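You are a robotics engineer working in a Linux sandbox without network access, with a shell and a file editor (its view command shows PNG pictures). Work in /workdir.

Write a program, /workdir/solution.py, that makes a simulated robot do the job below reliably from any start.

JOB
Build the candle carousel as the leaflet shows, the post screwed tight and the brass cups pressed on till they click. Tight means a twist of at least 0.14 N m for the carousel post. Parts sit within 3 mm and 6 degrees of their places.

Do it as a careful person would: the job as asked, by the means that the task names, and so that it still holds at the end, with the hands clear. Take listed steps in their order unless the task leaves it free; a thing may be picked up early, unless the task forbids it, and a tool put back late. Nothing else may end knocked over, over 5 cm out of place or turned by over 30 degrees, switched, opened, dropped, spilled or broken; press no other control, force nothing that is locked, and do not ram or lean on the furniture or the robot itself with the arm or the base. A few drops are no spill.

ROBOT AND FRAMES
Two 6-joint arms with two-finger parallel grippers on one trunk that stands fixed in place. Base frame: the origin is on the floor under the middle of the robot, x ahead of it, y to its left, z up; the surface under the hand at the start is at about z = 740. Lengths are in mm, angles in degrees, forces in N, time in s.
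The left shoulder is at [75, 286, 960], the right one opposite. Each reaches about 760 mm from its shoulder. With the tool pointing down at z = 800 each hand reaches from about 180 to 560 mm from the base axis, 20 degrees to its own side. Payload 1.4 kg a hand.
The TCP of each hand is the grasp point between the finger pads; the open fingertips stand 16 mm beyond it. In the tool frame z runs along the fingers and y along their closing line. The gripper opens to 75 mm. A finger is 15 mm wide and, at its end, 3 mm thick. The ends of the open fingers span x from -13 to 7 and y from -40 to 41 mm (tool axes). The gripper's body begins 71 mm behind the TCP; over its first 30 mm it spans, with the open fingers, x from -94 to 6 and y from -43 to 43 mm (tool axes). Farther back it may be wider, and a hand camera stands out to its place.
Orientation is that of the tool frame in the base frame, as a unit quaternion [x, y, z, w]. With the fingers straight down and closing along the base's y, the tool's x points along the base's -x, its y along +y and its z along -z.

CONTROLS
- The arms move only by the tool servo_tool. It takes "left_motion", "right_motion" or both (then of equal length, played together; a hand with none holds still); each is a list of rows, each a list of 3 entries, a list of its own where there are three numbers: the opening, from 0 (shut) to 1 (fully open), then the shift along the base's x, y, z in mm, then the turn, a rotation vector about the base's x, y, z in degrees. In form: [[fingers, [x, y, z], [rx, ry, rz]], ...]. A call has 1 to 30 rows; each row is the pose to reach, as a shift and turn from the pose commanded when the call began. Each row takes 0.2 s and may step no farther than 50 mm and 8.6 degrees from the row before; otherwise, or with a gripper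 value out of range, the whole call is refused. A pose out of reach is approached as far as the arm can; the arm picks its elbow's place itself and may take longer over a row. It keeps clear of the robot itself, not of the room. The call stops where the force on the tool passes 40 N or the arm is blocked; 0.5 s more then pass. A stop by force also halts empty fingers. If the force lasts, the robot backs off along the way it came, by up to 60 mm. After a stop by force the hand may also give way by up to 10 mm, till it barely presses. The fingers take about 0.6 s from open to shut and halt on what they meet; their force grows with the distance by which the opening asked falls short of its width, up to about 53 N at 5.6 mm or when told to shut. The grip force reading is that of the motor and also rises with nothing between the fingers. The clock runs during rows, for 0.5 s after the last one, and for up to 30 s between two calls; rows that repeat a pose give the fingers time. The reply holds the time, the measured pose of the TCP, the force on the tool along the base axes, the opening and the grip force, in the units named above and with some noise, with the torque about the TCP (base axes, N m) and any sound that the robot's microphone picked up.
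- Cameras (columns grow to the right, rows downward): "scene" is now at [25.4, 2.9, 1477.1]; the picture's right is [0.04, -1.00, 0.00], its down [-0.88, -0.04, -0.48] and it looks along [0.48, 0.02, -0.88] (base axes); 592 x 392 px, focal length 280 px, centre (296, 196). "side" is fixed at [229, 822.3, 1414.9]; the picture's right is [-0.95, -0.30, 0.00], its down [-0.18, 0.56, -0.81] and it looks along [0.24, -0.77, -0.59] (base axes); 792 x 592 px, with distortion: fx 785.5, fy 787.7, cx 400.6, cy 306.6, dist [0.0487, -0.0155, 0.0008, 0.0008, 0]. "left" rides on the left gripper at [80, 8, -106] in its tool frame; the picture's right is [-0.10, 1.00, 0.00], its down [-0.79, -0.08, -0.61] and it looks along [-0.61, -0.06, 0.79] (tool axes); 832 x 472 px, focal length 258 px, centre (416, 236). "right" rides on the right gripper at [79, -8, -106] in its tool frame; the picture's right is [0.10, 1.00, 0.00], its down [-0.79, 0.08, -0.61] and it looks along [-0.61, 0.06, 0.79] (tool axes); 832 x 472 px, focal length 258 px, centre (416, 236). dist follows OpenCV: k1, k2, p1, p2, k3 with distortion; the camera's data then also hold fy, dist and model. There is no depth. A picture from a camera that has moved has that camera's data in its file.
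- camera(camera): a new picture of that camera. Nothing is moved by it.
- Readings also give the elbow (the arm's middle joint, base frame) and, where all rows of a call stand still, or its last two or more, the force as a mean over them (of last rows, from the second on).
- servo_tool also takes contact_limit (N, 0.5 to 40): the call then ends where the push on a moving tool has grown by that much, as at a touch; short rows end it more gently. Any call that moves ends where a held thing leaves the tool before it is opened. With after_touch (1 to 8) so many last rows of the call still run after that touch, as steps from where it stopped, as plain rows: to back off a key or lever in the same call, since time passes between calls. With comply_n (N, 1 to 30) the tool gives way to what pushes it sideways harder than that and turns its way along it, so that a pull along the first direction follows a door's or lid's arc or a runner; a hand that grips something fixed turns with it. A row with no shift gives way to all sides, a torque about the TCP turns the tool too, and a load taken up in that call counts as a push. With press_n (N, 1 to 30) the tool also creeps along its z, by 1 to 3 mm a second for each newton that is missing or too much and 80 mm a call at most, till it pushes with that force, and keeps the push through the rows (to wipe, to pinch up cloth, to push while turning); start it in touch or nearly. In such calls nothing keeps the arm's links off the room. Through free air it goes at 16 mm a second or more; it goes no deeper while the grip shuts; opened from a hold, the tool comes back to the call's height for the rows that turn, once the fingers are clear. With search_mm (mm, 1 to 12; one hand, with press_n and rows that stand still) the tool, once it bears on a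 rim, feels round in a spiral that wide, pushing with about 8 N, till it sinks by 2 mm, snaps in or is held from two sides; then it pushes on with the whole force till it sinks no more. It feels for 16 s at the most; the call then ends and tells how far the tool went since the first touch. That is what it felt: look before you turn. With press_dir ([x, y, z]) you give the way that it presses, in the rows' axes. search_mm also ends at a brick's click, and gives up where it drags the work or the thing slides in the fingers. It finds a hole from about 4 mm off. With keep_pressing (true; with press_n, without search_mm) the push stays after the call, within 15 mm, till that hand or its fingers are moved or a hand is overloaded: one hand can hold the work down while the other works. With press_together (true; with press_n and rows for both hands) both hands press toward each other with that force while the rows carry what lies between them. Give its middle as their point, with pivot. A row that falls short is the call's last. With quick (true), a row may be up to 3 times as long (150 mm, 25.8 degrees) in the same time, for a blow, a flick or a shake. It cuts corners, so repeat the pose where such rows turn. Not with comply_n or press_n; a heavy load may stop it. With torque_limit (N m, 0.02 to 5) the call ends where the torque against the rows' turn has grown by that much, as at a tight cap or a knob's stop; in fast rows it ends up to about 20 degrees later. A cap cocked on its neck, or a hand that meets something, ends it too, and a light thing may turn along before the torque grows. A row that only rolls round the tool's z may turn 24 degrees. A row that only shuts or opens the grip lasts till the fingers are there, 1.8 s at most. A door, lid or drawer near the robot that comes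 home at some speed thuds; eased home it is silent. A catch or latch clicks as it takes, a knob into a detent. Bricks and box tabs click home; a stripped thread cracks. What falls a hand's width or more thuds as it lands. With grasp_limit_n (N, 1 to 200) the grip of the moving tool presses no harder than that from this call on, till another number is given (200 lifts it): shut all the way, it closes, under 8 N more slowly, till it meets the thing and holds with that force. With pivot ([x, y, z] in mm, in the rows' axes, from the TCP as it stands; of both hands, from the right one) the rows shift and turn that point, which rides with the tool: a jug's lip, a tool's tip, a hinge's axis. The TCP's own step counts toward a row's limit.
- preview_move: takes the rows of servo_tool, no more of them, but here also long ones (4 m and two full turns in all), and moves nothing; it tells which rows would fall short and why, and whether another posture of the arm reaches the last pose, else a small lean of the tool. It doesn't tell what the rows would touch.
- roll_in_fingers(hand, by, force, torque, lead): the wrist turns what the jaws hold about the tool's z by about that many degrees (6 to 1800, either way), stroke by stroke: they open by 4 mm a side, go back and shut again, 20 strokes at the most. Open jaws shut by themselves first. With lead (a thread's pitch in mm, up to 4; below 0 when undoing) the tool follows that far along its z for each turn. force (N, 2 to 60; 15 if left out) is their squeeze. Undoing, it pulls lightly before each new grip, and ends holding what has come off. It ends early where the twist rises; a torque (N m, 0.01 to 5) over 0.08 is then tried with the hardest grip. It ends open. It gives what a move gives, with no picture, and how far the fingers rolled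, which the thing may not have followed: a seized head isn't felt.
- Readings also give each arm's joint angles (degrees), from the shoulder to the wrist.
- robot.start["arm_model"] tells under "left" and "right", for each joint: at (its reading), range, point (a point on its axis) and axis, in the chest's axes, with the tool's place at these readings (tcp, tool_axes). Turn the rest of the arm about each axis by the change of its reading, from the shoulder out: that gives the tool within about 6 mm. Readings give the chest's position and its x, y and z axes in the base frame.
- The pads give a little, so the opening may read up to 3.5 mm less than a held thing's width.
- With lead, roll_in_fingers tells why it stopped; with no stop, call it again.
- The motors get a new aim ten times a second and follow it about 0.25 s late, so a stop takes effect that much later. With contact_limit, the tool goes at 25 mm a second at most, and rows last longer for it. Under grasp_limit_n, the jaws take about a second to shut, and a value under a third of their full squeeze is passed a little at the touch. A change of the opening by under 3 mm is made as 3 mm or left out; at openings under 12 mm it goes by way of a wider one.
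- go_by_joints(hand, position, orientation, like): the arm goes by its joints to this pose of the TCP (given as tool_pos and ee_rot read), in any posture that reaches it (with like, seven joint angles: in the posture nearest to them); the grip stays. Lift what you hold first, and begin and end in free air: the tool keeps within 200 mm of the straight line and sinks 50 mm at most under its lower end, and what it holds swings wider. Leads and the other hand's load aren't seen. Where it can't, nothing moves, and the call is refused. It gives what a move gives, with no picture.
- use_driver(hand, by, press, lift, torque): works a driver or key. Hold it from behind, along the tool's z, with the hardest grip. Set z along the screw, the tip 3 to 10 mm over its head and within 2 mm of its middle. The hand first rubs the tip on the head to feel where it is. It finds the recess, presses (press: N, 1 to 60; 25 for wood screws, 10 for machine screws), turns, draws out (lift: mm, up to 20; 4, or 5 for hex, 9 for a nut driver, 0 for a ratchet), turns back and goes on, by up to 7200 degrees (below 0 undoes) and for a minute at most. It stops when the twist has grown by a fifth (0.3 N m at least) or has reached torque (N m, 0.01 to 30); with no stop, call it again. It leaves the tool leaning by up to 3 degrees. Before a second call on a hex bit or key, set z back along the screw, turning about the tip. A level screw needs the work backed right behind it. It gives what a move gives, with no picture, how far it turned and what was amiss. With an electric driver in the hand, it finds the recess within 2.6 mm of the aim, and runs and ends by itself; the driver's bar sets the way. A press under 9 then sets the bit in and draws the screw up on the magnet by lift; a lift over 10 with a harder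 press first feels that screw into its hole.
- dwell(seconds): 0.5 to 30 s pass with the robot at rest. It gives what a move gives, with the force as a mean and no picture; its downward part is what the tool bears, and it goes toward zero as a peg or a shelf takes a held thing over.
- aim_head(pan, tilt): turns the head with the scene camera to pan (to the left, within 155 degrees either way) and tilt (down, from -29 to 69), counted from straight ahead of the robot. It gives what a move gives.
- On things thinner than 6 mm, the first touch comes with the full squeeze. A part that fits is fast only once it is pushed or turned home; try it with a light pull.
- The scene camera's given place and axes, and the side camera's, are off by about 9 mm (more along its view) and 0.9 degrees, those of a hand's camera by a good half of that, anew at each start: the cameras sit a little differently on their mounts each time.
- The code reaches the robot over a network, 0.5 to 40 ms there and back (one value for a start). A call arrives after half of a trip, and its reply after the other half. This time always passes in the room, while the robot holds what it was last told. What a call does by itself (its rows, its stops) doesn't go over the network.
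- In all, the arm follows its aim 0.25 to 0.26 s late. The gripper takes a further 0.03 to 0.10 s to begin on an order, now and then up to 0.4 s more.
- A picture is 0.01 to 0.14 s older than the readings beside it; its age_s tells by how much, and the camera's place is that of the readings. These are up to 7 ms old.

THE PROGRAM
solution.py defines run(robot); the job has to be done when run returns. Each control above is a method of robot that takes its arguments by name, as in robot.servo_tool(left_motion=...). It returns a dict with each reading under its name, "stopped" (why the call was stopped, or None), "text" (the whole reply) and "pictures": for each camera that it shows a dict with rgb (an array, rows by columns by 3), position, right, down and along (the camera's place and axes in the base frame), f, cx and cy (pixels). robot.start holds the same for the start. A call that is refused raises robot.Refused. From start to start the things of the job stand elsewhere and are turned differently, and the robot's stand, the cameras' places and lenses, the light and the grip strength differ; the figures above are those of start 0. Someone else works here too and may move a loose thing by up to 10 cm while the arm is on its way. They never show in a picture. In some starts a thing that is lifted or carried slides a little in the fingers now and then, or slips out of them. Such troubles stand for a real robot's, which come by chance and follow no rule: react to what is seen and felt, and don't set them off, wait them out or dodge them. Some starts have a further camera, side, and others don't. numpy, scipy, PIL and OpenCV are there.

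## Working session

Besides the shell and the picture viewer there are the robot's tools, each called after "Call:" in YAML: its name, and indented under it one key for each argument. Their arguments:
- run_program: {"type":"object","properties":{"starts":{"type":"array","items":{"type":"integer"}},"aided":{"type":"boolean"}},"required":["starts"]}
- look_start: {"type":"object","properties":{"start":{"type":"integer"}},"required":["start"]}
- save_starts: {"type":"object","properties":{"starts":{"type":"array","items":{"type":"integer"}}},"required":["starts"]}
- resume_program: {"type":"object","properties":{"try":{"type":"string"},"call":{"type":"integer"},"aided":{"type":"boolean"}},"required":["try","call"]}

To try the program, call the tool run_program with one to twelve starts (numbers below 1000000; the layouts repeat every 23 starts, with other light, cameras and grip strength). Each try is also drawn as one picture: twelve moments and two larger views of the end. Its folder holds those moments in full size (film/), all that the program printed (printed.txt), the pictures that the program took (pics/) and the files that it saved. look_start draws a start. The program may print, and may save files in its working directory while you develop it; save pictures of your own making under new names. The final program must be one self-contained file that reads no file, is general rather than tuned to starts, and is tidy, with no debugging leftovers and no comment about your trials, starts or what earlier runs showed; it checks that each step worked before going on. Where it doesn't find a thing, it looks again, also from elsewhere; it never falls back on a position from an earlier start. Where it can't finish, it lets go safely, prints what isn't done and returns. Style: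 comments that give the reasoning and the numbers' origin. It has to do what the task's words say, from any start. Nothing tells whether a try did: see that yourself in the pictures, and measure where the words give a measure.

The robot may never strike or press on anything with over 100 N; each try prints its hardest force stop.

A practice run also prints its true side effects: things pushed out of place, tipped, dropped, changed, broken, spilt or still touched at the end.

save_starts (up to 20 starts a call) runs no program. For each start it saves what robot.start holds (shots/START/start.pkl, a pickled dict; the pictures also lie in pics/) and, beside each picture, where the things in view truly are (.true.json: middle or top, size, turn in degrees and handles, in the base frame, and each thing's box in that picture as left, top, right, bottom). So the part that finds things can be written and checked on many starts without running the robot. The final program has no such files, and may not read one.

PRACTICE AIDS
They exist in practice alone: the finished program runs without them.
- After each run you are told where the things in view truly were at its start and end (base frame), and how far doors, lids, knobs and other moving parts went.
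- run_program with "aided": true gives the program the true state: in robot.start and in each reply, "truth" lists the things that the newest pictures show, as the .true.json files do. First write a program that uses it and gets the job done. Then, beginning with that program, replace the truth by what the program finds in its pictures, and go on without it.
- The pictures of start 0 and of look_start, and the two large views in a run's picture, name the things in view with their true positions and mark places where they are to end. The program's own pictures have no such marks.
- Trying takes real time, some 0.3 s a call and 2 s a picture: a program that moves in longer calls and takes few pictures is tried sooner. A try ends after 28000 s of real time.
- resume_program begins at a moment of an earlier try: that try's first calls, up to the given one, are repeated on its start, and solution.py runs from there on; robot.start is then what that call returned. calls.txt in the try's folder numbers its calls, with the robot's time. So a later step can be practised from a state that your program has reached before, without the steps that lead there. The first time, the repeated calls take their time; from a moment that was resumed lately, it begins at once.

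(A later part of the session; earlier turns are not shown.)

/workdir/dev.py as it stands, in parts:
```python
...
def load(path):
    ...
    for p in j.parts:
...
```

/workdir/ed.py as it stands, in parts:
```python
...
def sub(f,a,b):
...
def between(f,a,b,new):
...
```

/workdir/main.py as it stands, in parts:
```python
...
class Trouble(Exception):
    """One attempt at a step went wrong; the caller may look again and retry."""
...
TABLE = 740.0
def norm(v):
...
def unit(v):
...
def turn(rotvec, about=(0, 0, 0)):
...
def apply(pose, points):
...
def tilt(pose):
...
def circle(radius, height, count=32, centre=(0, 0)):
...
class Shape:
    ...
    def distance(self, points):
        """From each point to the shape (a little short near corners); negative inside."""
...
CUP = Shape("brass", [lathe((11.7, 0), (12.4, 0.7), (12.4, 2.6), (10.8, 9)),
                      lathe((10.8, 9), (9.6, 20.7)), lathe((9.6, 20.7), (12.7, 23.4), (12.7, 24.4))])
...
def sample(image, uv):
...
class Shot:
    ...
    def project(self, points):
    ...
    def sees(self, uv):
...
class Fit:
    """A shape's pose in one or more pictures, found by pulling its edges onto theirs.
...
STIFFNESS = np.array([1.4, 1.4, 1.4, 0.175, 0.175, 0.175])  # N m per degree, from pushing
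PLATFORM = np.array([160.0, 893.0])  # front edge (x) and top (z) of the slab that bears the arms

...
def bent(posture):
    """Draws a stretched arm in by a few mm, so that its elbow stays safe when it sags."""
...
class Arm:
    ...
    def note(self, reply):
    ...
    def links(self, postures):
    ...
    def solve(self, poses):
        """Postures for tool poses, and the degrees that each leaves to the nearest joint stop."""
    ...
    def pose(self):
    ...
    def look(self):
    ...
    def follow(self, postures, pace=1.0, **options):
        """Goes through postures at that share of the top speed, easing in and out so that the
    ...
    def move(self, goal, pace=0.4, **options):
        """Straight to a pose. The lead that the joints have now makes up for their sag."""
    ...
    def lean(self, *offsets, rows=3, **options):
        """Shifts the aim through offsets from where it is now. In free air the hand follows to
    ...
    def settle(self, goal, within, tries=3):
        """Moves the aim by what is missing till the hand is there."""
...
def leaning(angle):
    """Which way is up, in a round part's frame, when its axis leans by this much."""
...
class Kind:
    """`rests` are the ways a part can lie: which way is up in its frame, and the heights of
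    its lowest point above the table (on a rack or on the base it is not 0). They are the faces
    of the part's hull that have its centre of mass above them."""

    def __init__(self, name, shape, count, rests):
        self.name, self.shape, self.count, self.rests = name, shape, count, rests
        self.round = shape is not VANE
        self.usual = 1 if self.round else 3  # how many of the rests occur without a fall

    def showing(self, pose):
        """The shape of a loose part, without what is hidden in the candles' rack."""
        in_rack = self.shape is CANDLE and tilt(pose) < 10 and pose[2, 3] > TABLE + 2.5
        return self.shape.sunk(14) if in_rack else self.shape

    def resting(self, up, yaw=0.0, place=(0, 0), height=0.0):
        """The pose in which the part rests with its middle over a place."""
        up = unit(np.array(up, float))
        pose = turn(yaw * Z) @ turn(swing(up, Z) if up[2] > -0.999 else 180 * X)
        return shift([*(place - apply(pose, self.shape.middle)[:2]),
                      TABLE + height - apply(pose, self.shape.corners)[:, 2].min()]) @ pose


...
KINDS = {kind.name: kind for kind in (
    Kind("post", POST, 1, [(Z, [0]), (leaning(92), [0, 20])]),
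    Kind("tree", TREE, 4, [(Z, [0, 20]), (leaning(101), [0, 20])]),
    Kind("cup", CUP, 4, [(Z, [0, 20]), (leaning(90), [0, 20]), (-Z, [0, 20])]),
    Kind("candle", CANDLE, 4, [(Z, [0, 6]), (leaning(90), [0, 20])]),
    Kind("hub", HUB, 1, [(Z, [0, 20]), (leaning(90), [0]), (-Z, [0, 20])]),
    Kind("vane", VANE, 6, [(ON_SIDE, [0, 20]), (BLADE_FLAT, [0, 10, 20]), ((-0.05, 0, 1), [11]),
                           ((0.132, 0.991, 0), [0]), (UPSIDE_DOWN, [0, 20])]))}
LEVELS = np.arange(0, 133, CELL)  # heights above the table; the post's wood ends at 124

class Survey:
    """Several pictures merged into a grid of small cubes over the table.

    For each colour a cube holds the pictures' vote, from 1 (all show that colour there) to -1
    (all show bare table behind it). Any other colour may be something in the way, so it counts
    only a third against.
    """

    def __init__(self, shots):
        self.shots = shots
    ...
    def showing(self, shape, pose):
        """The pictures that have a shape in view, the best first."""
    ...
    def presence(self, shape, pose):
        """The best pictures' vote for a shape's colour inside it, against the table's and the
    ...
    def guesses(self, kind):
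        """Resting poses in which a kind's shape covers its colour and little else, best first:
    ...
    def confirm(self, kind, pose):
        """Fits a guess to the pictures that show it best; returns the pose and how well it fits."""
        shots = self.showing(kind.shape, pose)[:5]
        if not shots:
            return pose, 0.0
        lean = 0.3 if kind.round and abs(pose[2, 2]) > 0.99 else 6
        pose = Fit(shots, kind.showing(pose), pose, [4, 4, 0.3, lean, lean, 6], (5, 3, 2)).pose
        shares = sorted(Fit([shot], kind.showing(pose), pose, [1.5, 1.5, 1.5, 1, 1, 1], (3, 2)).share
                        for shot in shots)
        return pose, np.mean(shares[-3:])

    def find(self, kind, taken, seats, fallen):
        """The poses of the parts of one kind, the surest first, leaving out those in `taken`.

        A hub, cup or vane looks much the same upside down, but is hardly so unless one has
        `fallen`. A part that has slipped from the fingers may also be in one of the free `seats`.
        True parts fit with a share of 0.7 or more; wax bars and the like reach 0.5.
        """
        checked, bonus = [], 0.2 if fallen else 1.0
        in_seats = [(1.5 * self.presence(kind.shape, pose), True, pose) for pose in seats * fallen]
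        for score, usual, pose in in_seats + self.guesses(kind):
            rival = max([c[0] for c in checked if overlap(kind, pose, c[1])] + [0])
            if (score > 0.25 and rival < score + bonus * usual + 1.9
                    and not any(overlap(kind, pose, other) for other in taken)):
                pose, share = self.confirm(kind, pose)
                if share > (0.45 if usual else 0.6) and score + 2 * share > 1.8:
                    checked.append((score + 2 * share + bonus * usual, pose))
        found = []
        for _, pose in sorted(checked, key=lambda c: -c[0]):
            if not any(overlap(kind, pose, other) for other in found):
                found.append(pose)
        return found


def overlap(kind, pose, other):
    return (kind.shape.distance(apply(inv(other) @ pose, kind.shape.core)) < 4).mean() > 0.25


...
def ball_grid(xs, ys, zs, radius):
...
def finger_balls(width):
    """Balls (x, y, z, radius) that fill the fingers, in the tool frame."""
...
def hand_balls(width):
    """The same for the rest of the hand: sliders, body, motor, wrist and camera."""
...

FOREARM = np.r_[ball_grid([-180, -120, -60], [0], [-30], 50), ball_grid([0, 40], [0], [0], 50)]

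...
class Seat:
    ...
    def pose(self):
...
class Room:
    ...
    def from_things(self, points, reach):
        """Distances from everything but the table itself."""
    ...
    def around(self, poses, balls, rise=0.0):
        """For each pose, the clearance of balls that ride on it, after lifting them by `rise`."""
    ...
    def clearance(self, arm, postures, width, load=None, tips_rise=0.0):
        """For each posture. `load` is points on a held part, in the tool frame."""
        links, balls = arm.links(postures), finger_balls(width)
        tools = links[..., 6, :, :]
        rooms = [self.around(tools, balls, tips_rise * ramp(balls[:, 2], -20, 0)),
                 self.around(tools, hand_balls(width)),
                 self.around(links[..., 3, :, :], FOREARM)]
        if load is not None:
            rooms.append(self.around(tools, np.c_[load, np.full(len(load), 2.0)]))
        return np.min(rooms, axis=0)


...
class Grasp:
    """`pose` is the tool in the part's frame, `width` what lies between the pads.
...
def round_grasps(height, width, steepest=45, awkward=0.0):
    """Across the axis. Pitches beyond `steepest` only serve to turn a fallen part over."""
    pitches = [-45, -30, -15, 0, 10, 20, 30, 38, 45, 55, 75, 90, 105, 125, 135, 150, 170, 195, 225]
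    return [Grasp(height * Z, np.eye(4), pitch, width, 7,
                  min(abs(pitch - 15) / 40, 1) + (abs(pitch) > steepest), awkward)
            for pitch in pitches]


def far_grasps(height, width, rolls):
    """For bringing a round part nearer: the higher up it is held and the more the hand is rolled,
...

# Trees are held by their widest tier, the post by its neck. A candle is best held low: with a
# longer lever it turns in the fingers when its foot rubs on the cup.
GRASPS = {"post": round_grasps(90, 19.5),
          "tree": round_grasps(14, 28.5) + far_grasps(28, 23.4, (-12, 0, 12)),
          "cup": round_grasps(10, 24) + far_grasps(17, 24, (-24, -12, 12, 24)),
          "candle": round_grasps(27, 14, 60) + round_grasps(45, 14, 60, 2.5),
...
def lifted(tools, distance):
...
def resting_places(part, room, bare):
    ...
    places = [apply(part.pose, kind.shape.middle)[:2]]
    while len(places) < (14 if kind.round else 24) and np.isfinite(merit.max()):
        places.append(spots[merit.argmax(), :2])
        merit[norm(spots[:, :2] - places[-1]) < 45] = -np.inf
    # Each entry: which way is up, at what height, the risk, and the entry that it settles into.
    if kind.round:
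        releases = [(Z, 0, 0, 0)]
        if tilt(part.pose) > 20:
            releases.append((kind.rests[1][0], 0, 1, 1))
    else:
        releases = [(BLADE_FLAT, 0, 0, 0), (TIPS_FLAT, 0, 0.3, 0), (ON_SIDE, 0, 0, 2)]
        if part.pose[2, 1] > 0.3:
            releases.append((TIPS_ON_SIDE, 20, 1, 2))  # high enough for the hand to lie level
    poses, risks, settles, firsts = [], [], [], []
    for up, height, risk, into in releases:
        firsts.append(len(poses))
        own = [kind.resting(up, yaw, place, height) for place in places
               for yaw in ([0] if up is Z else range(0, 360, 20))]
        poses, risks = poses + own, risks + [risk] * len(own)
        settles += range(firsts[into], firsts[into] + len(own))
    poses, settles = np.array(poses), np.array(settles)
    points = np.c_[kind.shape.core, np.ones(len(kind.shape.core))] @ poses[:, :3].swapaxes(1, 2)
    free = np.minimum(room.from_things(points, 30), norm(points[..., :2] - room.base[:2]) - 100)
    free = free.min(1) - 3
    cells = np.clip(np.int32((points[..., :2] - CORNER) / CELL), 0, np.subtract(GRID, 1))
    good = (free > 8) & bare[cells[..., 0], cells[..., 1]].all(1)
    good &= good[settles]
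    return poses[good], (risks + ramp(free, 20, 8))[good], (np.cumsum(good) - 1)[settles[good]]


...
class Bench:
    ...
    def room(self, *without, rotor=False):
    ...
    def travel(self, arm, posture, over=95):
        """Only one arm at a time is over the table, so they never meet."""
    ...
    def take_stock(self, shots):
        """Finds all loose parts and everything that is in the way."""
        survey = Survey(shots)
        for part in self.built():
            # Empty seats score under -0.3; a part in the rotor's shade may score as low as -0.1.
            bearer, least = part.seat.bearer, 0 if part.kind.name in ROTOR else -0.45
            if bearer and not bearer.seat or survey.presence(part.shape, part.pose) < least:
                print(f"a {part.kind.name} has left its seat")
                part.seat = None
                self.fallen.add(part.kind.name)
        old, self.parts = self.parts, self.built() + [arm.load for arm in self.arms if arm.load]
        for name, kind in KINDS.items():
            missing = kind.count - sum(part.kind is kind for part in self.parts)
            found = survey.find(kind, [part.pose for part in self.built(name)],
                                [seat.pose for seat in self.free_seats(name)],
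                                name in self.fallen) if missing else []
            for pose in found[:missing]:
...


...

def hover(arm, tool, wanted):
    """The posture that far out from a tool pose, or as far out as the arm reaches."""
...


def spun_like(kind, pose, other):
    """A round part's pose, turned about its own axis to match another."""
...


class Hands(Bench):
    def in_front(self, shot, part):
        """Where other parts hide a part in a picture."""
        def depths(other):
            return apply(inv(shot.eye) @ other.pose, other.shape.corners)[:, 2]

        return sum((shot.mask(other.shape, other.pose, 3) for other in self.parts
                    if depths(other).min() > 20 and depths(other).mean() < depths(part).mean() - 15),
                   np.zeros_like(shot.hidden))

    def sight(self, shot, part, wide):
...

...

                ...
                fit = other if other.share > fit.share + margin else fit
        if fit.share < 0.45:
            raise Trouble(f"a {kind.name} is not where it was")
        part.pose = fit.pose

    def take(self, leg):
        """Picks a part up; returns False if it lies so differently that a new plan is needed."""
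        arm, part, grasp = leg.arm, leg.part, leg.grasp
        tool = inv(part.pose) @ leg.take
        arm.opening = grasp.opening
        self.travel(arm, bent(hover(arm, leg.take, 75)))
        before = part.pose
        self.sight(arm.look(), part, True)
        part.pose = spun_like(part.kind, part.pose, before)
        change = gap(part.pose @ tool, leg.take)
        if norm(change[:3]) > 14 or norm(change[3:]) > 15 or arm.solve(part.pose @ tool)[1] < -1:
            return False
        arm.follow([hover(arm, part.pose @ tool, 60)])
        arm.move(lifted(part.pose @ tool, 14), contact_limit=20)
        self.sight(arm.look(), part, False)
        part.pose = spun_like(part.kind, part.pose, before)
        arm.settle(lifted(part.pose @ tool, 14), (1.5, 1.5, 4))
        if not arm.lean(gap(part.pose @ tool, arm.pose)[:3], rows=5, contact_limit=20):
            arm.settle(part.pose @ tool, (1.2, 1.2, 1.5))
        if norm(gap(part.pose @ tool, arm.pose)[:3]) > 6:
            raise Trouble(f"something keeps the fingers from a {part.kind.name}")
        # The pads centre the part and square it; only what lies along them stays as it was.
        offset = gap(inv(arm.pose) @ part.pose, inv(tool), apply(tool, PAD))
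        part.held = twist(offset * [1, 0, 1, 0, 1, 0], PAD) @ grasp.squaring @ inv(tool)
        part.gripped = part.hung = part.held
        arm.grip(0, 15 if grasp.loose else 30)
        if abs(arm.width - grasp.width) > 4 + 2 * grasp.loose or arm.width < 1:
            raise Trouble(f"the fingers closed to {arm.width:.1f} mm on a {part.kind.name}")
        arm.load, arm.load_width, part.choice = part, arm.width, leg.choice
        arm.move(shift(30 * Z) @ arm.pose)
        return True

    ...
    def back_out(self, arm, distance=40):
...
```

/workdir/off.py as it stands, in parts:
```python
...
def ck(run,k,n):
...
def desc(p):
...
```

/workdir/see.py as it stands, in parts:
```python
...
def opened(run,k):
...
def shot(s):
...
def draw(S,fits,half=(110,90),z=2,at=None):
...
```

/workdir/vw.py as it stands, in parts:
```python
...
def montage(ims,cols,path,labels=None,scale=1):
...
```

View /workdir/v/a.png

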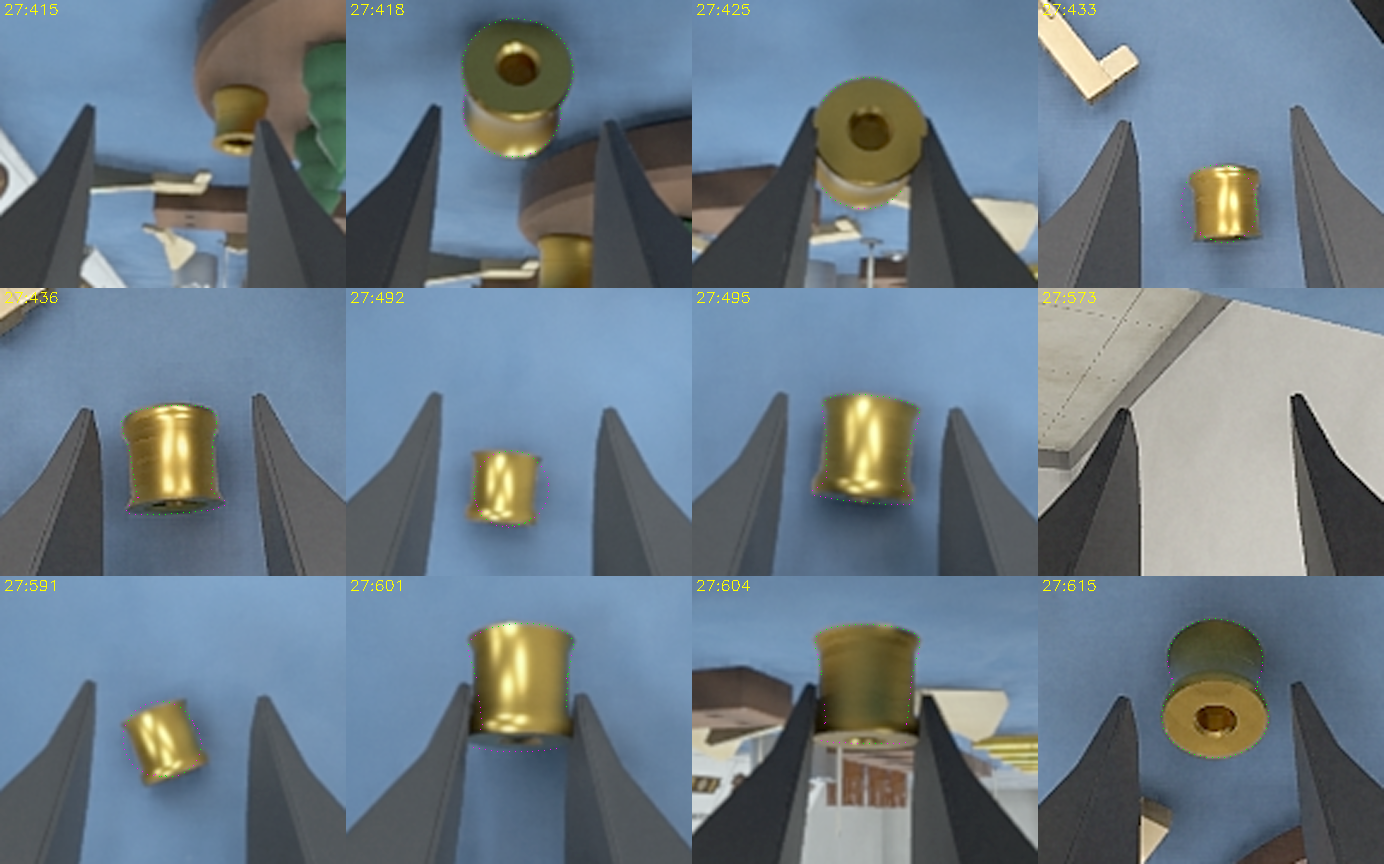

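```bash
cd /workdir; cat > u.py <<'E'
import sys,pickle,see,numpy as np
from off import *
def at(run,k,n):
    D=pickle.load(open(f'/workdir/runs/{int(run):03d}_start{k}/dev.pkl','rb')); m=max(x for x in D['marks'] if x<n); j=ck(run,k,m)
    e=[l for l in D['log'] if l[0]==n][0]; name='left' if 'left_motion' in e[2] else 'right'; a=[a for a in j.arms if a.name==name][0]; a.note(e[3]); return j,a,e
if __name__=='__main__':
  for s in sys.argv[2:]:
    k,n=s.split(':'); j,a,e=at(sys.argv[1],k,int(n)); T=a.pose; r=j.room()
    print(s,a.name,T[:3,3],'z',np.round(T[:3,2],2),'x',np.round(T[:3,0],2),'q',a.posture,'F',a.force,'M',np.round(e[3][a.name+'_moment'],2)*10)
    L=a.links(a.posture)
    for nm,P,B in (('fing',T,finger_balls(a.width)),('hand',T,hand_balls(a.width)),('fore',L[3],FOREARM)):
        p=apply(P,B[:,:3]); d=r.from_things(p,80)-B[:,3]; t=p[:,2]-TABLE-B[:,3]
        print('  ',nm,'things %.1f'%d.min(),B[d.argmin()],p[d.argmin()],'table %.1f'%t.min(),B[t.argmin()])
E
python u.py 39 27:441 27:499 27:540 23:318; grep -n "TROUBLE" runs/039_start3[23]/trace.txt | cut -c1-200; python lg.py 39 32 552 560 200;python lg.py 39 32 877 886 200; python lg.py 39 33 738 748 200
```

```text
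27:441 left [290.7 131.3 769.3] z [-0.4 -0.7 -0.7] x [-0.3 -0.6  0.8] q [  5.7  45.9 121.1  34.2  44.6  58.4] F [-2.4  3.2 16.8] M [13.7 -9.8  2.8]
   fing things 4.2 [-7.  21.  10.   2.2] [271.2 139.4 757.3] table 14.7 [-12.   21.6   4.    2.8]
   hand things 38.8 [-81. -36. -86.  16.] [381.5 214.9 765.7] table 9.3 [-81.  36. -86.  16.]
   fore things 114.8 [40.  0.  0. 50.] [382.4 262.6 877.2] table 87.2 [40.  0.  0. 50.]
27:499 right [ 304.7 -273.4  769.3] z [-0.4  0.6 -0.7] x [-0.3  0.6  0.7] q [-17.5  54.6 102.7  62.   60.3  32.2] F [-1.9 -1.  14.9] M [-11.4  -9.7  -1.4]
   fing things 6.3 [-12.   21.6   4.    2.8] [ 326.1 -267.2  757.9] table 15.0 [-12.  -21.6   4.    2.8]
   hand things 55.2 [ -3.   11.9 -64.   11. ] [ 339.2 -309.2  811.4] table 14.2 [-81. -36. -86.  16.]
   fore things 190.1 [40.  0.  0. 50.] [ 400.1 -409.8  879.6] table 89.6 [40.  0.  0. 50.]
27:540 right [ 311.4 -278.8  764.9] z [-0.5  0.5 -0.7] x [-0.7  0.3  0.7] q [-12.3  59.5  91.6  69.9  65.2  12. ] F [ 0.3 -4.8 10.6] M [-8.8 -6.9 -2. ]
   fing things 2.8 [ -2.6 -20.5  14.4   1.6] [ 294.  -288.2  749.2] table 7.0 [ -7.  -21.1  10.    2.2]
   hand things 55.9 [ -3.  12. -64.  11.] [ 350.9 -303.9  810.2] table 7.8 [-81. -36. -86.  16.]
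   fore things 230.1 [40.  0.  0. 50.] [ 440.1 -385.   878.7] table 88.7 [40.  0.  0. 50.]
23:318 right [ 297.  -259.6  782. ] z [ 0.1 -0.8 -0.6] x [ 0.1 -0.5  0.8] q [ 43.1  53.6 112.3  57.3 131.4 -36.2] F [-7.9  6.  34.8] M [39.2 -5.1  8.9]
   fing things 11.8 [-2.6 20.2 14.4  1.6] [ 277.6 -272.5  772.9] table 25.1 [-33.  -28.6 -40.   10. ]
   hand things 5.2 [-58.  -35.6 -64.   11. ] [ 321.7 -170.7  767.1] table 4.0 [-81. -36. -86.  16.]
   fore things 74.2 [40.  0.  0. 50.] [297.2 -81.3 861.9] table 71.9 [40.  0.  0. 50.]
runs/039_start32/trace.txt:19:548 vane l 4 =3.7 5s w19.2 TROUBLE something keeps the fingers from a vane
runs/039_start32/trace.txt:35:874 vane l 5 =8.5 9s w19.2 TROUBLE something keeps the fingers from a vane
runs/039_start33/trace.txt:30:734 vane l 1 =6.3 10s w19.8 TROUBLE something keeps the fingers from a vane
552 l 4x o20 [ -2.6   1.2 -17.2]  t874.0 [296.3 344.  826.6] F [-0.4 -0.9  1.4] Mz 0.03 w 19.2 stops so far: 1
553 l 10x o20 [ 16.8 -23.9 -35.3] {'contact_limit': 20} t875.8 [306.  331.7 807.4] F [-0.4  1.5  0.4] Mz -0.02 w 19.2 left hand out of reach, approached as far as the arm can: row 6 (row 6: the arm would meet the robot's body; short by 5.0 mm and 0.0 degrees) | stops so far: 1
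555 l 2x o20 [ 5.3 -5.  -4.7]  t876.5 [306.5 331.  807.5] F [-0.4  0.   1. ] Mz -0.02 w 19.2 left hand out of reach, approached as far as the arm can: row 1 (row 1: the arm would meet the robot's body; short by 4.0 mm and 0.0 degrees) | stops so far: 1
556 l 5x o20 [ 15.8 -16.  -30.3] {'contact_limit': 20} t877.2 [306.4 331.1 807.5] F [-0.7  0.4  0.9] Mz -0.01 w 19.2 left hand out of reach, approached as far as the arm can: row 1 (row 1: the arm would meet the robot's body; short by 7.0 mm and 0.0 degrees) | stops so far: 1
557 l 1x o20 [0. 0. 0.]  t878.0 [306.4 331.  807.5] F [0.1 0.8 0.4] Mz 0.02 w 19.2 stops so far: 1
558 l 8x o20 [-11.5  14.6  22.4]  t880.1 [292.  344.1 825.3] F [ 0.7 -0.6  0.4] Mz -0.01 w 19.2 stops so far: 1
559 l 18x o20 [-42.3  46.2 159.7]  t884.2 [251.4 392.  987.9] F [-1.  -0.2  0.2] Mz 0.0 w 19.2 stops so far: 1
877 l 5x o20 [ -4.7   4.4 -18.9]  t1473.5 [293.9 340.8 833. ] F [-0.6 -0.4  0.2] Mz 0.04 w 19.2 left hand out of reach, approached as far as the arm can: row 4 (row 4: the arm would meet the robot's body; short by 5.0 mm and 1.0 degrees) | stops so far: 1
878 l 13x o20 [ 14.2 -22.7 -39.9] {'contact_limit': 20} t1474.4 [294.1 339.8 832.4] F [ 0.   1.1 -0.2] Mz 0.02 w 19.2 left hand out of reach, approached as far as the arm can: row 2 (row 2: the arm would meet the robot's body; short by 7.0 mm and 0.0 degrees) | stops so far: 1
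880 l 2x o20 [ 5.3 -5.  -4.7]  t1475.2 [294.1 339.8 832.4] F [-0.6 -0.1  1.2] Mz -0.02 w 19.2 left hand out of reach, approached as far as the arm can: row 1 (row 1: the arm would meet the robot's body; short by 4.0 mm and 0.0 degrees) | stops so far: 1
881 l 5x o20 [ 24.7 -26.7 -53.5] {'contact_limit': 20} t1476.1 [294.4 340.  832.1] F [-1.3 -0.5  2.2] Mz 0.0 w 19.2 left hand out of reach, approached as far as the arm can: row 1 (row 1: the arm would meet the robot's body; short by 13.0 mm and 0.0 degrees) | stops so far: 1
882 l 1x o20 [0. 0. 0.]  t1476.9 [294.3 339.9 831.9] F [ 0.4  0.  -0.3] Mz 0.0 w 19.2 stops so far: 1
883 l 9x o20 [-11.   14.8  22.7]  t1479.2 [282.2 355.2 853.3] F [ 0.7 -0.8 -1.5] Mz 0.0 w 19.2 stops so far: 1
884 l 18x o20 [-19.4  -5.1 131.7]  t1483.4 [263.4 350.1 986.1] F [-1.7  0.1  0.2] Mz 0.03 w 19.2 stops so far: 1
886 l 10x o20 [   0.3 -210.3   10. ]  t1486.0 [264.2 141.3 996.4] F [-0.7  0.1 -0.5] Mz -0.06 w 19.2 stops so far: 1
739 l 4x o20 [ -1.2 -15.3 -24.6]  t1257.9 [282.6 406.7 806. ] F [-0.2 -0.5  0.6] Mz 0.02 w 20.1 
740 l 3x o20 [ -3.4 -16.4 -27.1] {'contact_limit': 20} t1259.8 [280.7 391.6 777.7] F [-2.3 -0.4  0. ] Mz -0.03 w 20.1 
742 l 2x o20 [-2.  -0.9 -0.5]  t1260.8 [278.7 389.8 777.4] F [-0.1  1.3 -0.3] Mz -0.05 w 20.1 
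743 l 5x o20 [ -2.9  -7.7 -11.7] {'contact_limit': 20} t1262.3 [275.  380.3 772.4] F [-0.2  0.1  1.1] Mz -0.07 w 20.1 
744 l 2x o20 [ 0.9  1.2 -5. ]  t1263.3 [274.9 380.4 771.7] F [-3.  -1.2  6.5] Mz -0.17 w 19.8 
745 l 2x o20 [ 1.   1.2 -4.9]  t1264.2 [274.4 380.3 771.5] F [-3.1 -2.6  6.1] Mz -0.19 w 19.8 
746 l 2x o20 [ 1.3  1.2 -4.7]  t1265.1 [274.3 380.6 772.1] F [-1.7 -1.3  8.1] Mz -0.18 w 19.8 
747 l 3x o20 [-4.4 -4.6 20.7]  t1266.3 [272.9 379.5 773.8] F [ 0.3  0.4 -0.3] Mz 0.0 w 20.1 
748 l 3x o20 [ 4.2 16.9 24.8]  t1267.5 [276.8 394.4 793.9] F [-2.  -0.5  1.2] Mz 0.0 w 20.1 
```

```bash
cd /workdir; python u.py 39 33:746 32:556 32:881; grep -l "robot's body" runs/*/calls.txt 2>/dev/null | head; python - <<'E'
import glob,pickle,numpy as np,main
np.set_printoptions(precision=0,suppress=True,linewidth=200)
for f in sorted(glob.glob('runs/*/dev.pkl')):
    try: D=pickle.load(open(f,'rb'))
    except Exception: continue
    last=-9
    for n,name,k,r in D['log']:
        t=r.get('text','')
        if 'out of reach' in t and 'joint' not in t.split('out of reach')[1].split('\n')[0]:
            if n-last>5:
                a='left' if 'left_motion' in k else 'right'
                print(f[5:-8],n,a,np.array(r[a+'_tool_pos']),np.array(r[a+'_joint angles']),np.array(r[a+'_elbow']),t.split('out of reach')[1].split('\n')[0][-80:])
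            last=n
E
```

```text
33:746 left [279.3 376.9 771.7] z [-0.7 -0.3 -0.6] x [-0.7  0.5  0.5] q [-14.8  63.1  85.6  82.   87.2 -45.3] F [-1.7 -1.3  8.1] M [-0.4 -7.2 -1.8]
   fing things -0.1 [ 5.  11.5 14.4  1.6] [267.7 384.7 758.7] table 12.7 [-7.  12.1 10.   2.2]
   hand things 4.7 [-81.  18. -86.  16.] [398.7 372.3 773.5] table 7.3 [-81.  36. -86.  16.]
   fore things 186.1 [40.  0.  0. 50.] [453.9 407.1 875.6] table 85.6 [40.  0.  0. 50.]
32:556 left [310.1 325.3 793.6] z [ 0.6 -0.3 -0.8] x [-0.6 -0.8 -0.2] q [-32.7   4.1 159.2 -10.8  56.   22.6] F [-0.7  0.4  0.9] M [ 0.3  0.2 -0.1]
   fing things 27.2 [  5.  -11.2  14.4   1.6] [321.3 311.  788.3] table 33.1 [ 5.  11.2 14.4  1.6]
   hand things 5.9 [  88.    0. -114.   24.] [189.9 289.  864.2] table 76.4 [ -3.   26.6 -64.   11. ]
   fore things 47.5 [40.  0.  0. 50.] [229.4 396.7 961.5] table 171.5 [40.  0.  0. 50.]
32:881 left [297.7 334.3 816.2] z [ 0.7 -0.1 -0.7] x [-0.5 -0.8 -0.4] q [-34.1 -13.6 168.6 -13.7  60.7  26.3] F [-1.3 -0.5  2.2] M [-0.2  0.4  0. ]
   fing things 54.2 [  5.  -11.2  14.4   1.6] [311.1 322.1 810.7] table 55.8 [ 5.  11.2 14.4  1.6]
   hand things -7.9 [  88.    0. -114.   24.] [176.1 276.4 867.2] table 96.7 [ -3.   26.6 -64.   11. ]
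   fore things 41.6 [40.  0.  0. 50.] [189.3 375.8 979.8] table 189.8 [40.  0.  0. 50.]
033_start1 1005 left [607.  80. 771.] [ 20.  83.   0.  16.  63.  70. -62.] [325. 203. 990.] the arm can't take that pose from this posture; short by 5.0 mm and 0.0 degrees)
036_start13 670 left [636. 194. 770.] [ 12.  81.   0.  20.  56.  91. -14.] [ 335.  243. 1000.] he arm can: row 2 (row 2: the arm is stretched; short by 6.0 mm and 0.0 degrees)
039_start32 553 left [306. 332. 807.] [-33.   4.   0. 159. -11.  56.  22.] [  93.  321. 1223.]  6 (row 6: the arm would meet the robot's body; short by 5.0 mm and 0.0 degrees)
039_start32 877 left [294. 341. 833.] [-34. -14.   0. 168. -13.  61.  26.] [  24.  275. 1216.]  4 (row 4: the arm would meet the robot's body; short by 5.0 mm and 1.0 degrees)
```

```bash
cd /workdir; cat > u2.py <<'E'
import see,vw,sys
from off import *
FL=turn(180*X,CUP.middle)
ims=[];lab=[]
for a in sys.argv[1:]:
    r,k,n=a.split(':'); s=see.opened(r,k)['by'][int(n)]; S=see.shot(s); f=max([f for f in s['fits'] if f['shape']=='CUP'],key=lambda f:f['share'])
    for P in (f['pose'],f['pose']@FL):
        g=Fit([S],CUP,P,[3,3,3,5,5,5],(6,4,3,2,2)); print(a,'%.2f'%g.share,desc(g.pose))
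        ims.append(see.draw(S,[(CUP,g.pose)],(36,34),4.6,apply(g.pose,CUP.middle))); lab.append(a+' %.2f'%g.share)
vw.montage(ims,4,'v/a.png',lab)
E
python u2.py 39:27:436 39:27:495 39:27:601 39:27:604 39:27:303 39:27:369
```

```text
39:27:436 0.78 (279,117,753) yaw 41 up [ 1. -0. -0.]
39:27:436 0.66 (291,137,750) yaw 59 up [1. 0. 0.]
39:27:495 0.74 (295,-256,752) yaw -58 up [ 1.   0.  -0.1]
39:27:495 0.71 (307,-278,749) yaw -58 up [ 1. -0.  0.]
39:27:601 0.63 (301,-264,771) yaw -143 up [ 1.  -0.1 -0.1]
39:27:601 0.59 (304,-288,768) yaw -147 up [1.  0.1 0.1]
39:27:604 0.59 (279,117,773) yaw -96 up [ 0. -0.  1.]
39:27:604 0.49 (279,119,798) yaw -96 up [ 0.   0.1 -1. ]
39:27:303 0.86 (350,-204,740) yaw -4 up [-0. -0.  1.]
39:27:303 0.86 (350,-204,766) yaw -4 up [ 0. -0. -1.]
39:27:369 0.81 (638,-245,740) yaw -2 up [-0.  0.  1.]
39:27:369 0.75 (640,-245,764) yaw -1 up [-0.  0. -1.]
```

View /workdir/v/a.png

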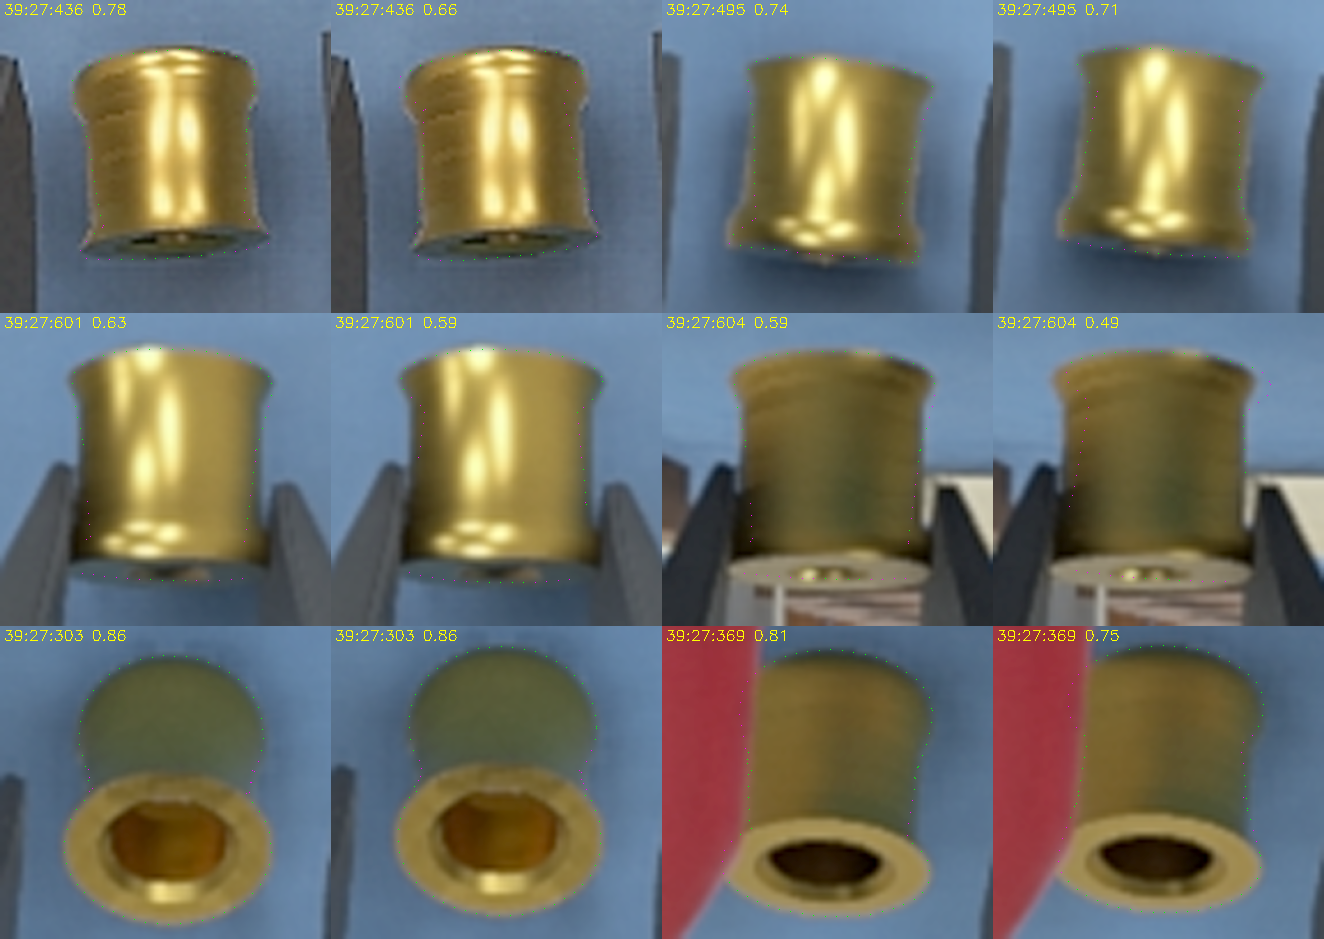

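```bash
cd /workdir; cat sv.py | head -30; python - <<'E'
from off import *
for n in (305,349,380,382,399,419):
    j=ck(39,23,n); print(n,desc(j.base),[(p.seat and p.seat.number,np.round(p.pose[:3,3])) for p in j.parts if p.kind.name=='tree'])
E
```

```text
"development only: python sv.py RUN START N [from]: redoes the survey that ended at call N"
from off import *
import see,sys
def shots_of(run,k,n,j,first=None):
    D=see.opened(run,k); S=[s for s in D['shots'] if s['n']<=n]; out=[]
    while S and S[-1]['tag']=='pictures' and S[-1]['n']>(first or -1): out.insert(0,S.pop())
    res=[]
    for s in out:
        a=j.arms[s['arm']=='right']; x=see.shot(s); x.arm=a; x.rec=s
        c=json.load(open(s['file'][:-3]+'json')); x.reading=camera_pose(c)@inv(a.given_mount); res.append(a.place(x))
    return res
import json
if __name__=='__main__':
    run,k,n=sys.argv[1:4]; j=ck(run,k,n); S=shots_of(run,k,int(n),j); t=time.time(); j.take_stock(S); print(len(S),'%.1fs'%(time.time()-t))
    for p in j.parts: print(p.kind.name,'built' if p.seat else '',desc(p.pose))
    plot(j)
305 (450,-5,741) yaw 1 up [ 0. -0.  1.] [(1, array([412.,  33., 756.])), (3, array([489., -43., 757.])), (0, array([488.,  33., 757.])), (None, array([ 298., -298.,  755.]))]
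349 (449,-5,738) yaw 1 up [0. 0. 1.] [(1, array([411.,  33., 753.])), (3, array([488., -42., 753.])), (0, array([487.,  34., 753.])), (None, array([ 297., -297.,  755.]))]
380 (451,-4,739) yaw 1 up [-0. -0.  1.] [(1, array([413.,  33., 753.])), (3, array([490., -42., 754.])), (0, array([489.,  34., 753.])), (None, array([501.,  33., 740.]))]
382 (451,-4,739) yaw 1 up [-0. -0.  1.] [(1, array([413.,  33., 753.])), (3, array([490., -42., 754.])), (0, array([489.,  34., 753.])), (None, array([490.,  32., 751.]))]
399 (451,-4,739) yaw 1 up [-0. -0.  1.] [(1, array([413.,  33., 753.])), (3, array([490., -42., 754.])), (0, array([489.,  34., 753.])), (None, array([299.,  20., 740.]))]
419 (450,-1,740) yaw 1 up [ 0. -0.  1.] [(1, array([411.,  36., 755.])), (3, array([489., -39., 756.])), (0, array([487.,  38., 756.])), (2, array([412., -40., 755.]))]
```

```bash
cd /workdir; rm -rf src_039; cp -r src src_039; cat ed.py; cat > u3.py <<'E'
import see,glob,os,pickle
from off import *
def rough(S,pose,h,sign,rr=(6.2,10)):
    facing=sign*unit(S.eye[:3,3]-apply(pose,h*Z))@pose[:3,2]
    rings=S.project(apply(pose,[circle(r,h) for r in rr]))
    if facing>0.3 and S.sees(rings.reshape(-1,2)).all():
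        rgb=np.log(sample(S.raw,rings)+4.0); d=norm(rgb[0]-rgb[1])
        return facing,norm(S.eye[:3,3]-pose[:3,3]),np.median(d),np.mean(d)
rows=[]
for d in sorted(glob.glob('runs/03[4-9]_start*')):
    r,k=d[5:8],d.split('start')[1]
    try: D=see.opened(r,k)
    except Exception: continue
    for s in D['shots']:
        F=[f for f in s['fits'] if f['shape']=='CUP']
        if F and s['tag'] in('take',) and 'file' in s:
            f=max(F,key=lambda f:f['share'])
            if f['share']<0.5: continue
            S=see.shot(s)
            for h,sg in((0,-1),(24.4,1)):
                x=rough(S,f['pose'],h,sg)
                if x: rows.append((r,k,s['n'],sg,*np.round(x,2)))
rows.sort(key=lambda r:r[6]); print(len(rows))
for r in rows[:24]+rows[len(rows)//2:][:2]: print(*r)
E
OMP_NUM_THREADS=1 python u3.py
```

```text
"development only: small editing helpers"
def sub(f,a,b):
    f='/workdir/src/'+f.removesuffix('.py')+'.py'; s=open(f).read(); assert s.count(a)==1,(f,a,s.count(a)); open(f,'w').write(s.replace(a,b))
def between(f,a,b,new):
    f='/workdir/src/'+f.removesuffix('.py')+'.py'; s=open(f).read(); assert s.count(a)==1,(f,a,s.count(a)); i=s.index(a); j=s.index(b,i+1) if b else len(s); open(f,'w').write(s[:i]+new+s[j:])
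113
039 27 418 -1 0.88 140.27 0.06 0.18
039 27 415 -1 0.65 183.35 0.08 0.13
039 27 612 1 0.86 218.82 0.08 0.08
039 27 780 1 0.8 210.36 0.08 0.09
039 27 946 1 0.92 224.87 0.1 0.11
039 27 783 1 0.6 163.73 0.12 0.12
039 27 615 1 0.74 166.25 0.15 0.16
039 27 949 1 0.84 168.9 0.25 0.36
036 19 403 1 1.0 215.93 0.49 0.44
036 19 446 1 0.97 215.43 0.59 0.71
036 19 406 1 0.99 155.62 0.67 1.05
036 13 394 1 0.87 214.99 0.96 1.14
036 17 596 1 0.31 148.59 0.98 1.8
039 27 300 1 0.85 214.87 1.04 1.15
039 32 284 1 0.85 217.18 1.06 1.13
039 27 342 1 0.86 216.32 1.16 1.25
039 33 379 1 0.87 210.88 1.19 1.1
039 25 249 1 0.87 216.86 1.25 1.56
039 23 422 1 0.86 202.16 1.26 1.45
036 1 351 1 0.84 206.21 1.27 1.3
039 33 285 1 0.86 212.27 1.27 1.15
036 13 417 1 0.85 218.4 1.28 1.35
036 19 264 1 0.87 203.14 1.29 1.36
039 25 276 1 0.86 217.18 1.3 1.3
039 23 456 1 0.46 148.64 1.93 2.25
039 28 313 1 0.7 161.67 1.93 1.77
```

```bash
cd /workdir; python - <<'E'
from ed import *
# --- end for end
sub('f_parts','''class Survey:
    """Several''','''def right_way_round(kind, shots, pose):
    """A cup's outline is much the same end for end, but its faces are not: the foot is flat from
    5 mm outwards, whereas the top has a bore of radius 7. Between rings at 6 and 10 mm the log of
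    the colour differs by under 0.25 on the foot, and by over 0.45 on the top."""
    votes = 0.0
    for shot, (height, outward) in itertools.product(shots, ((0, -1), (24.4, 1))):
        rings = shot.project(apply(pose, [circle(radius, height) for radius in (6.2, 10)]))
        sight = shot.eye[:3, 3] - apply(pose, height * Z)
        facing = outward * unit(sight) @ pose[:3, 2]
        if kind.shape is CUP and facing > 0.35 and shot.sees(np.vstack(rings)).all():
            contrast = np.median(norm(np.diff(np.log(sample(shot.raw, rings) + 4.0), axis=0)))
            votes += outward * min(contrast - 0.35, 0.3) * (facing / norm(sight)) ** 2
    return pose if votes >= 0 else pose @ turn(180 * Y, CUP.middle)


class Survey:
    """Several''')
sub('f_parts','''        return pose, np.mean(shares[-3:])

    def find(self, kind, taken, seats, fallen):''','''        return right_way_round(kind, self.showing(kind.shape, pose), pose), np.mean(shares[-3:])

    def find(self, kind, base, taken, seats, fallen):''')
between('f_parts','''        checked, bonus = [], 0.2''','''def overlap''','''        def possible(pose):
            return (BASE.distance(apply(inv(base) @ pose, kind.shape.core)) < -4).mean() < 0.1 \\
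                and not any(overlap(kind, pose, other) for other in taken)

        checked, bonus = [], 0.2 if fallen else 1.0
        in_seats = [(1.5 * self.presence(kind.shape, pose), True, pose) for pose in seats * fallen]
        for score, usual, pose in in_seats + self.guesses(kind):
            rival = max([c[0] for c in checked if overlap(kind, pose, c[2])] + [0])
            if score > 0.25 and rival < score + bonus * usual + 1.9 and possible(pose):
                pose, share = self.confirm(kind, pose)
                if share > (0.45 if usual else 0.6) and score + 2 * share > 1.8 and possible(pose):
                    checked.append((score + 2 * share + bonus * usual, score + 2 * share, pose))
        found = []
        for _, merit, pose in sorted(checked, key=lambda c: -c[0]):
            if not any(overlap(kind, pose, other) for _, other in found):
                found.append((merit, pose))
        return [pose for _, pose in sorted(found, key=lambda f: -f[0])]


''')
sub('i_bench','survey.find(kind, [part.pose','survey.find(kind, self.base, [part.pose')
sub('f_parts','''    of the part's hull that have its centre of mass above them."""

    def __init__(self, name, shape, count, rests):
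        self.name, self.shape, self.count, self.rests = name, shape, count, rests
''','''    of the part's hull that have its centre of mass above them. A part that is let go leaning by
    `rocks` rights itself; that is half the angle at which it would fall over."""

    def __init__(self, name, shape, count, rocks, rests):
        self.name, self.shape, self.count = name, shape, count
        self.rocks, self.rests = rocks, rests
''')
for a,b in (('POST, 1,','7'),('TREE, 4,','10'),('CUP, 4,','25'),('CANDLE, 4,','5'),('HUB, 1,','20'),('VANE, 6,','0')):
    sub('f_parts',a+' [',a+' '+b+', [')
sub('f_parts','''[(ON_SIDE, [0, 20]), (BLADE_FLAT, [0, 10, 20]), ((-0.05, 0, 1), [11]),
                           ((0.132, 0.991, 0), [0]), (UPSIDE_DOWN, [0, 20])]))}''','''[(ON_SIDE, [0, 20]), (BLADE_FLAT, [0, 10, 20]), ((-0.05, 0, 1), [11]),
                              ((0.132, 0.991, 0), [0]), (UPSIDE_DOWN, [0, 20])]))}''')
sub('f_parts','leaning(101)','leaning(100)')
# --- keel, slab
sub('g_world','''FOREARM = ''','''# The corners of the gripper's body, which are lowest when the hand leans back. In such postures
# they meet the table up to 12 mm sooner than the calibration tells.
KEEL = ball_grid([-94], [-43, 43], [-71], 10)
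FOREARM = ''')
sub('g_world','''                 self.around(links[..., 3, :, :], FOREARM)]''','''                 self.around(links[..., 3, :, :], FOREARM),
                 (tools[..., 2, :3] @ KEEL[:, :3].T - KEEL[:, 3]).min(-1) + tools[..., 2, 3] - TABLE]''')
sub('d_arm','''PLATFORM = np.array([160.0, 893.0])  # front edge (x) and top (z) of the slab that bears the arms''','''# Front edge (x) and top (z) of the slab that bears the arms, and the 10 mm the robot keeps from it.
PLATFORM = np.array([170.0, 900.0])''')
# --- righting
sub('h_plan','''    pitches = [-45, -30, -15, 0, 10, 20, 30, 38, 45, 55, 75, 90, 105, 125, 135, 150, 170, 195, 225]
''','''    pitches = [-45, -30, -15, 0, 10, 20, 30, 38, 45, 55, 63, 75, 90, 105, 125, 135, 150, 170, 195,
               215, -55]
''')
sub('h_plan','''+ far_grasps(28, 23.4, (-12, 0, 12)),''','''+ far_grasps(28, 23.4, (-12, 0, 12))
          + [Grasp(38 * Z, np.eye(4), pitch, 16, 8, 2, np.inf) for pitch in (-58, -54, 63, 67)],''')
sub('h_plan','''# Trees are held by their widest tier, the post by its neck. A candle is best held low: with a
# longer lever it turns in the fingers when its foot rubs on the cup.''','''# Trees are held by their widest tier, and by the top one to stand a fallen one up; the post by its
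# neck. A candle is best held low: with a longer lever it turns in the fingers when its foot rubs
# on the cup.''')
sub('h_plan','''            releases.append((kind.rests[1][0], 0, 1, 1))
''','''            releases += [(kind.rests[1][0], 0, 1, 1), (leaning(kind.rocks), 0, 0.5, 0)]
        if tilt(part.pose) > 135:
            releases.append((leaning(90 + kind.rocks), 0, 1.5, 1))
''')
sub('h_plan','''        own = [kind.resting(up, yaw, place, height) for place in places
               for yaw in ([0] if up is Z else range(0, 360, 20))]
        poses, risks = poses + own, risks + [risk] * len(own)
        settles += range(firsts[into], firsts[into] + len(own))
''','''        own = [kind.resting(up, yaw, place, height) for place in places
               for yaw in ([0] if up is Z else range(0, 360, 20))]
        poses, risks = poses + own, risks + [risk] * len(own)
        alike = len(own) // len(places) if releases[into][0] is Z else 1
        settles += [firsts[into] + k // alike for k in range(len(own))]
''')
# --- hover with room
between('j_handle','def hover(arm','def spun_like','')
sub('j_handle','''class Hands(Bench):
''','''class Hands(Bench):
    def hover(self, arm, tool, wanted):
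        """The posture that far out from a tool pose, or as far as the arm has reach and room."""
        tools = np.array([lifted(tool, d) for d in np.arange(0, wanted + 1, 5.0)])
        postures, slack = arm.solve(tools)
        free = self.room().around(tools, hand_balls(arm.opening))
        good = (slack > 1) & (free > min(free[0], 8) - 3)
        return postures[max(np.argmin(np.r_[good, False]) - 1, 0)]

''')
import re
for f in ('j_handle','k_job'):
    s=open(f'src/{f}.py').read(); s=re.sub(r'(?<!def )(?<![\w.])hover\(','self.hover(',s); open(f'src/{f}.py','w').write(s)
sub('j_handle','if depths(other).min() > 20 and','if depths(other).max() > 20 and')
sub('j_handle','''        if fit.share < 0.45:
            raise Trouble(f"a {kind.name} is not where it was")
        part.pose = fit.pose
''','''        if fit.share < 0.45:
            self.fallen |= {kind.name} if kind.round else set()
            raise Trouble(f"a {kind.name} is not where it was")
        part.pose = right_way_round(kind, [shot], fit.pose)
''')
between('j_handle','''    def take(self, leg):''','''        # The pads centre''','''    def take(self, leg):
        """Picks a part up; returns False if it lies so differently that a new plan is needed."""
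        arm, part, grasp = leg.arm, leg.part, leg.grasp
        before, tool = part.pose, inv(part.pose) @ leg.take

        def as_planned(wide):
            self.sight(arm.look(), part, wide)
            part.pose = spun_like(part.kind, part.pose, before)
            change = norm(gap(part.pose @ tool, leg.take).reshape(2, 3))
            return (change < (15 if wide else 25)).all() and arm.solve(part.pose @ tool)[1] > -2

        def check_free(goal, within):
            if norm(gap(goal, arm.pose)[:3]) > within:
                raise Trouble(f"something keeps the fingers from a {part.kind.name}")

        arm.opening = grasp.opening
        self.travel(arm, bent(self.hover(arm, leg.take, 75)))
        if not as_planned(True):
            return False
        arm.follow([self.hover(arm, part.pose @ tool, 60)])
        arm.move(lifted(part.pose @ tool, 14), contact_limit=20)
        if not as_planned(False):
            self.back_out(arm)
            return False
        arm.settle(lifted(part.pose @ tool, 14), (1.5, 1.5, 4))
        check_free(lifted(part.pose @ tool, 14), 9)
        if not arm.lean(gap(part.pose @ tool, arm.pose)[:3], rows=5, contact_limit=20):
            arm.settle(part.pose @ tool, (1.2, 1.2, 1.5))
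        check_free(part.pose @ tool, 6)
''')
E
grep -n "hover(" src/*.py
```

```text
src/j_handle.py:13:    def hover(self, arm, tool, wanted):
src/j_handle.py:74:        self.travel(arm, bent(self.hover(arm, leg.take, 75)))
src/j_handle.py:77:        arm.follow([self.hover(arm, part.pose @ tool, 60)])
src/j_handle.py:176:        arm.move(arm.tool(self.hover(arm, arm.pose, distance)), 0.3)
src/j_handle.py:181:        self.travel(arm, self.hover(arm, self.target(leg, 0), 35))
src/j_handle.py:235:        self.travel(arm, bent(self.hover(arm, self.target(leg, 0), seat.depth + 35)))
src/k_job.py:73:        self.travel(arm, self.hover(arm, vane.pose @ grasp.pose, 50))
src/k_job.py:143:        self.travel(arm, self.hover(arm, tools[0], 60))
```

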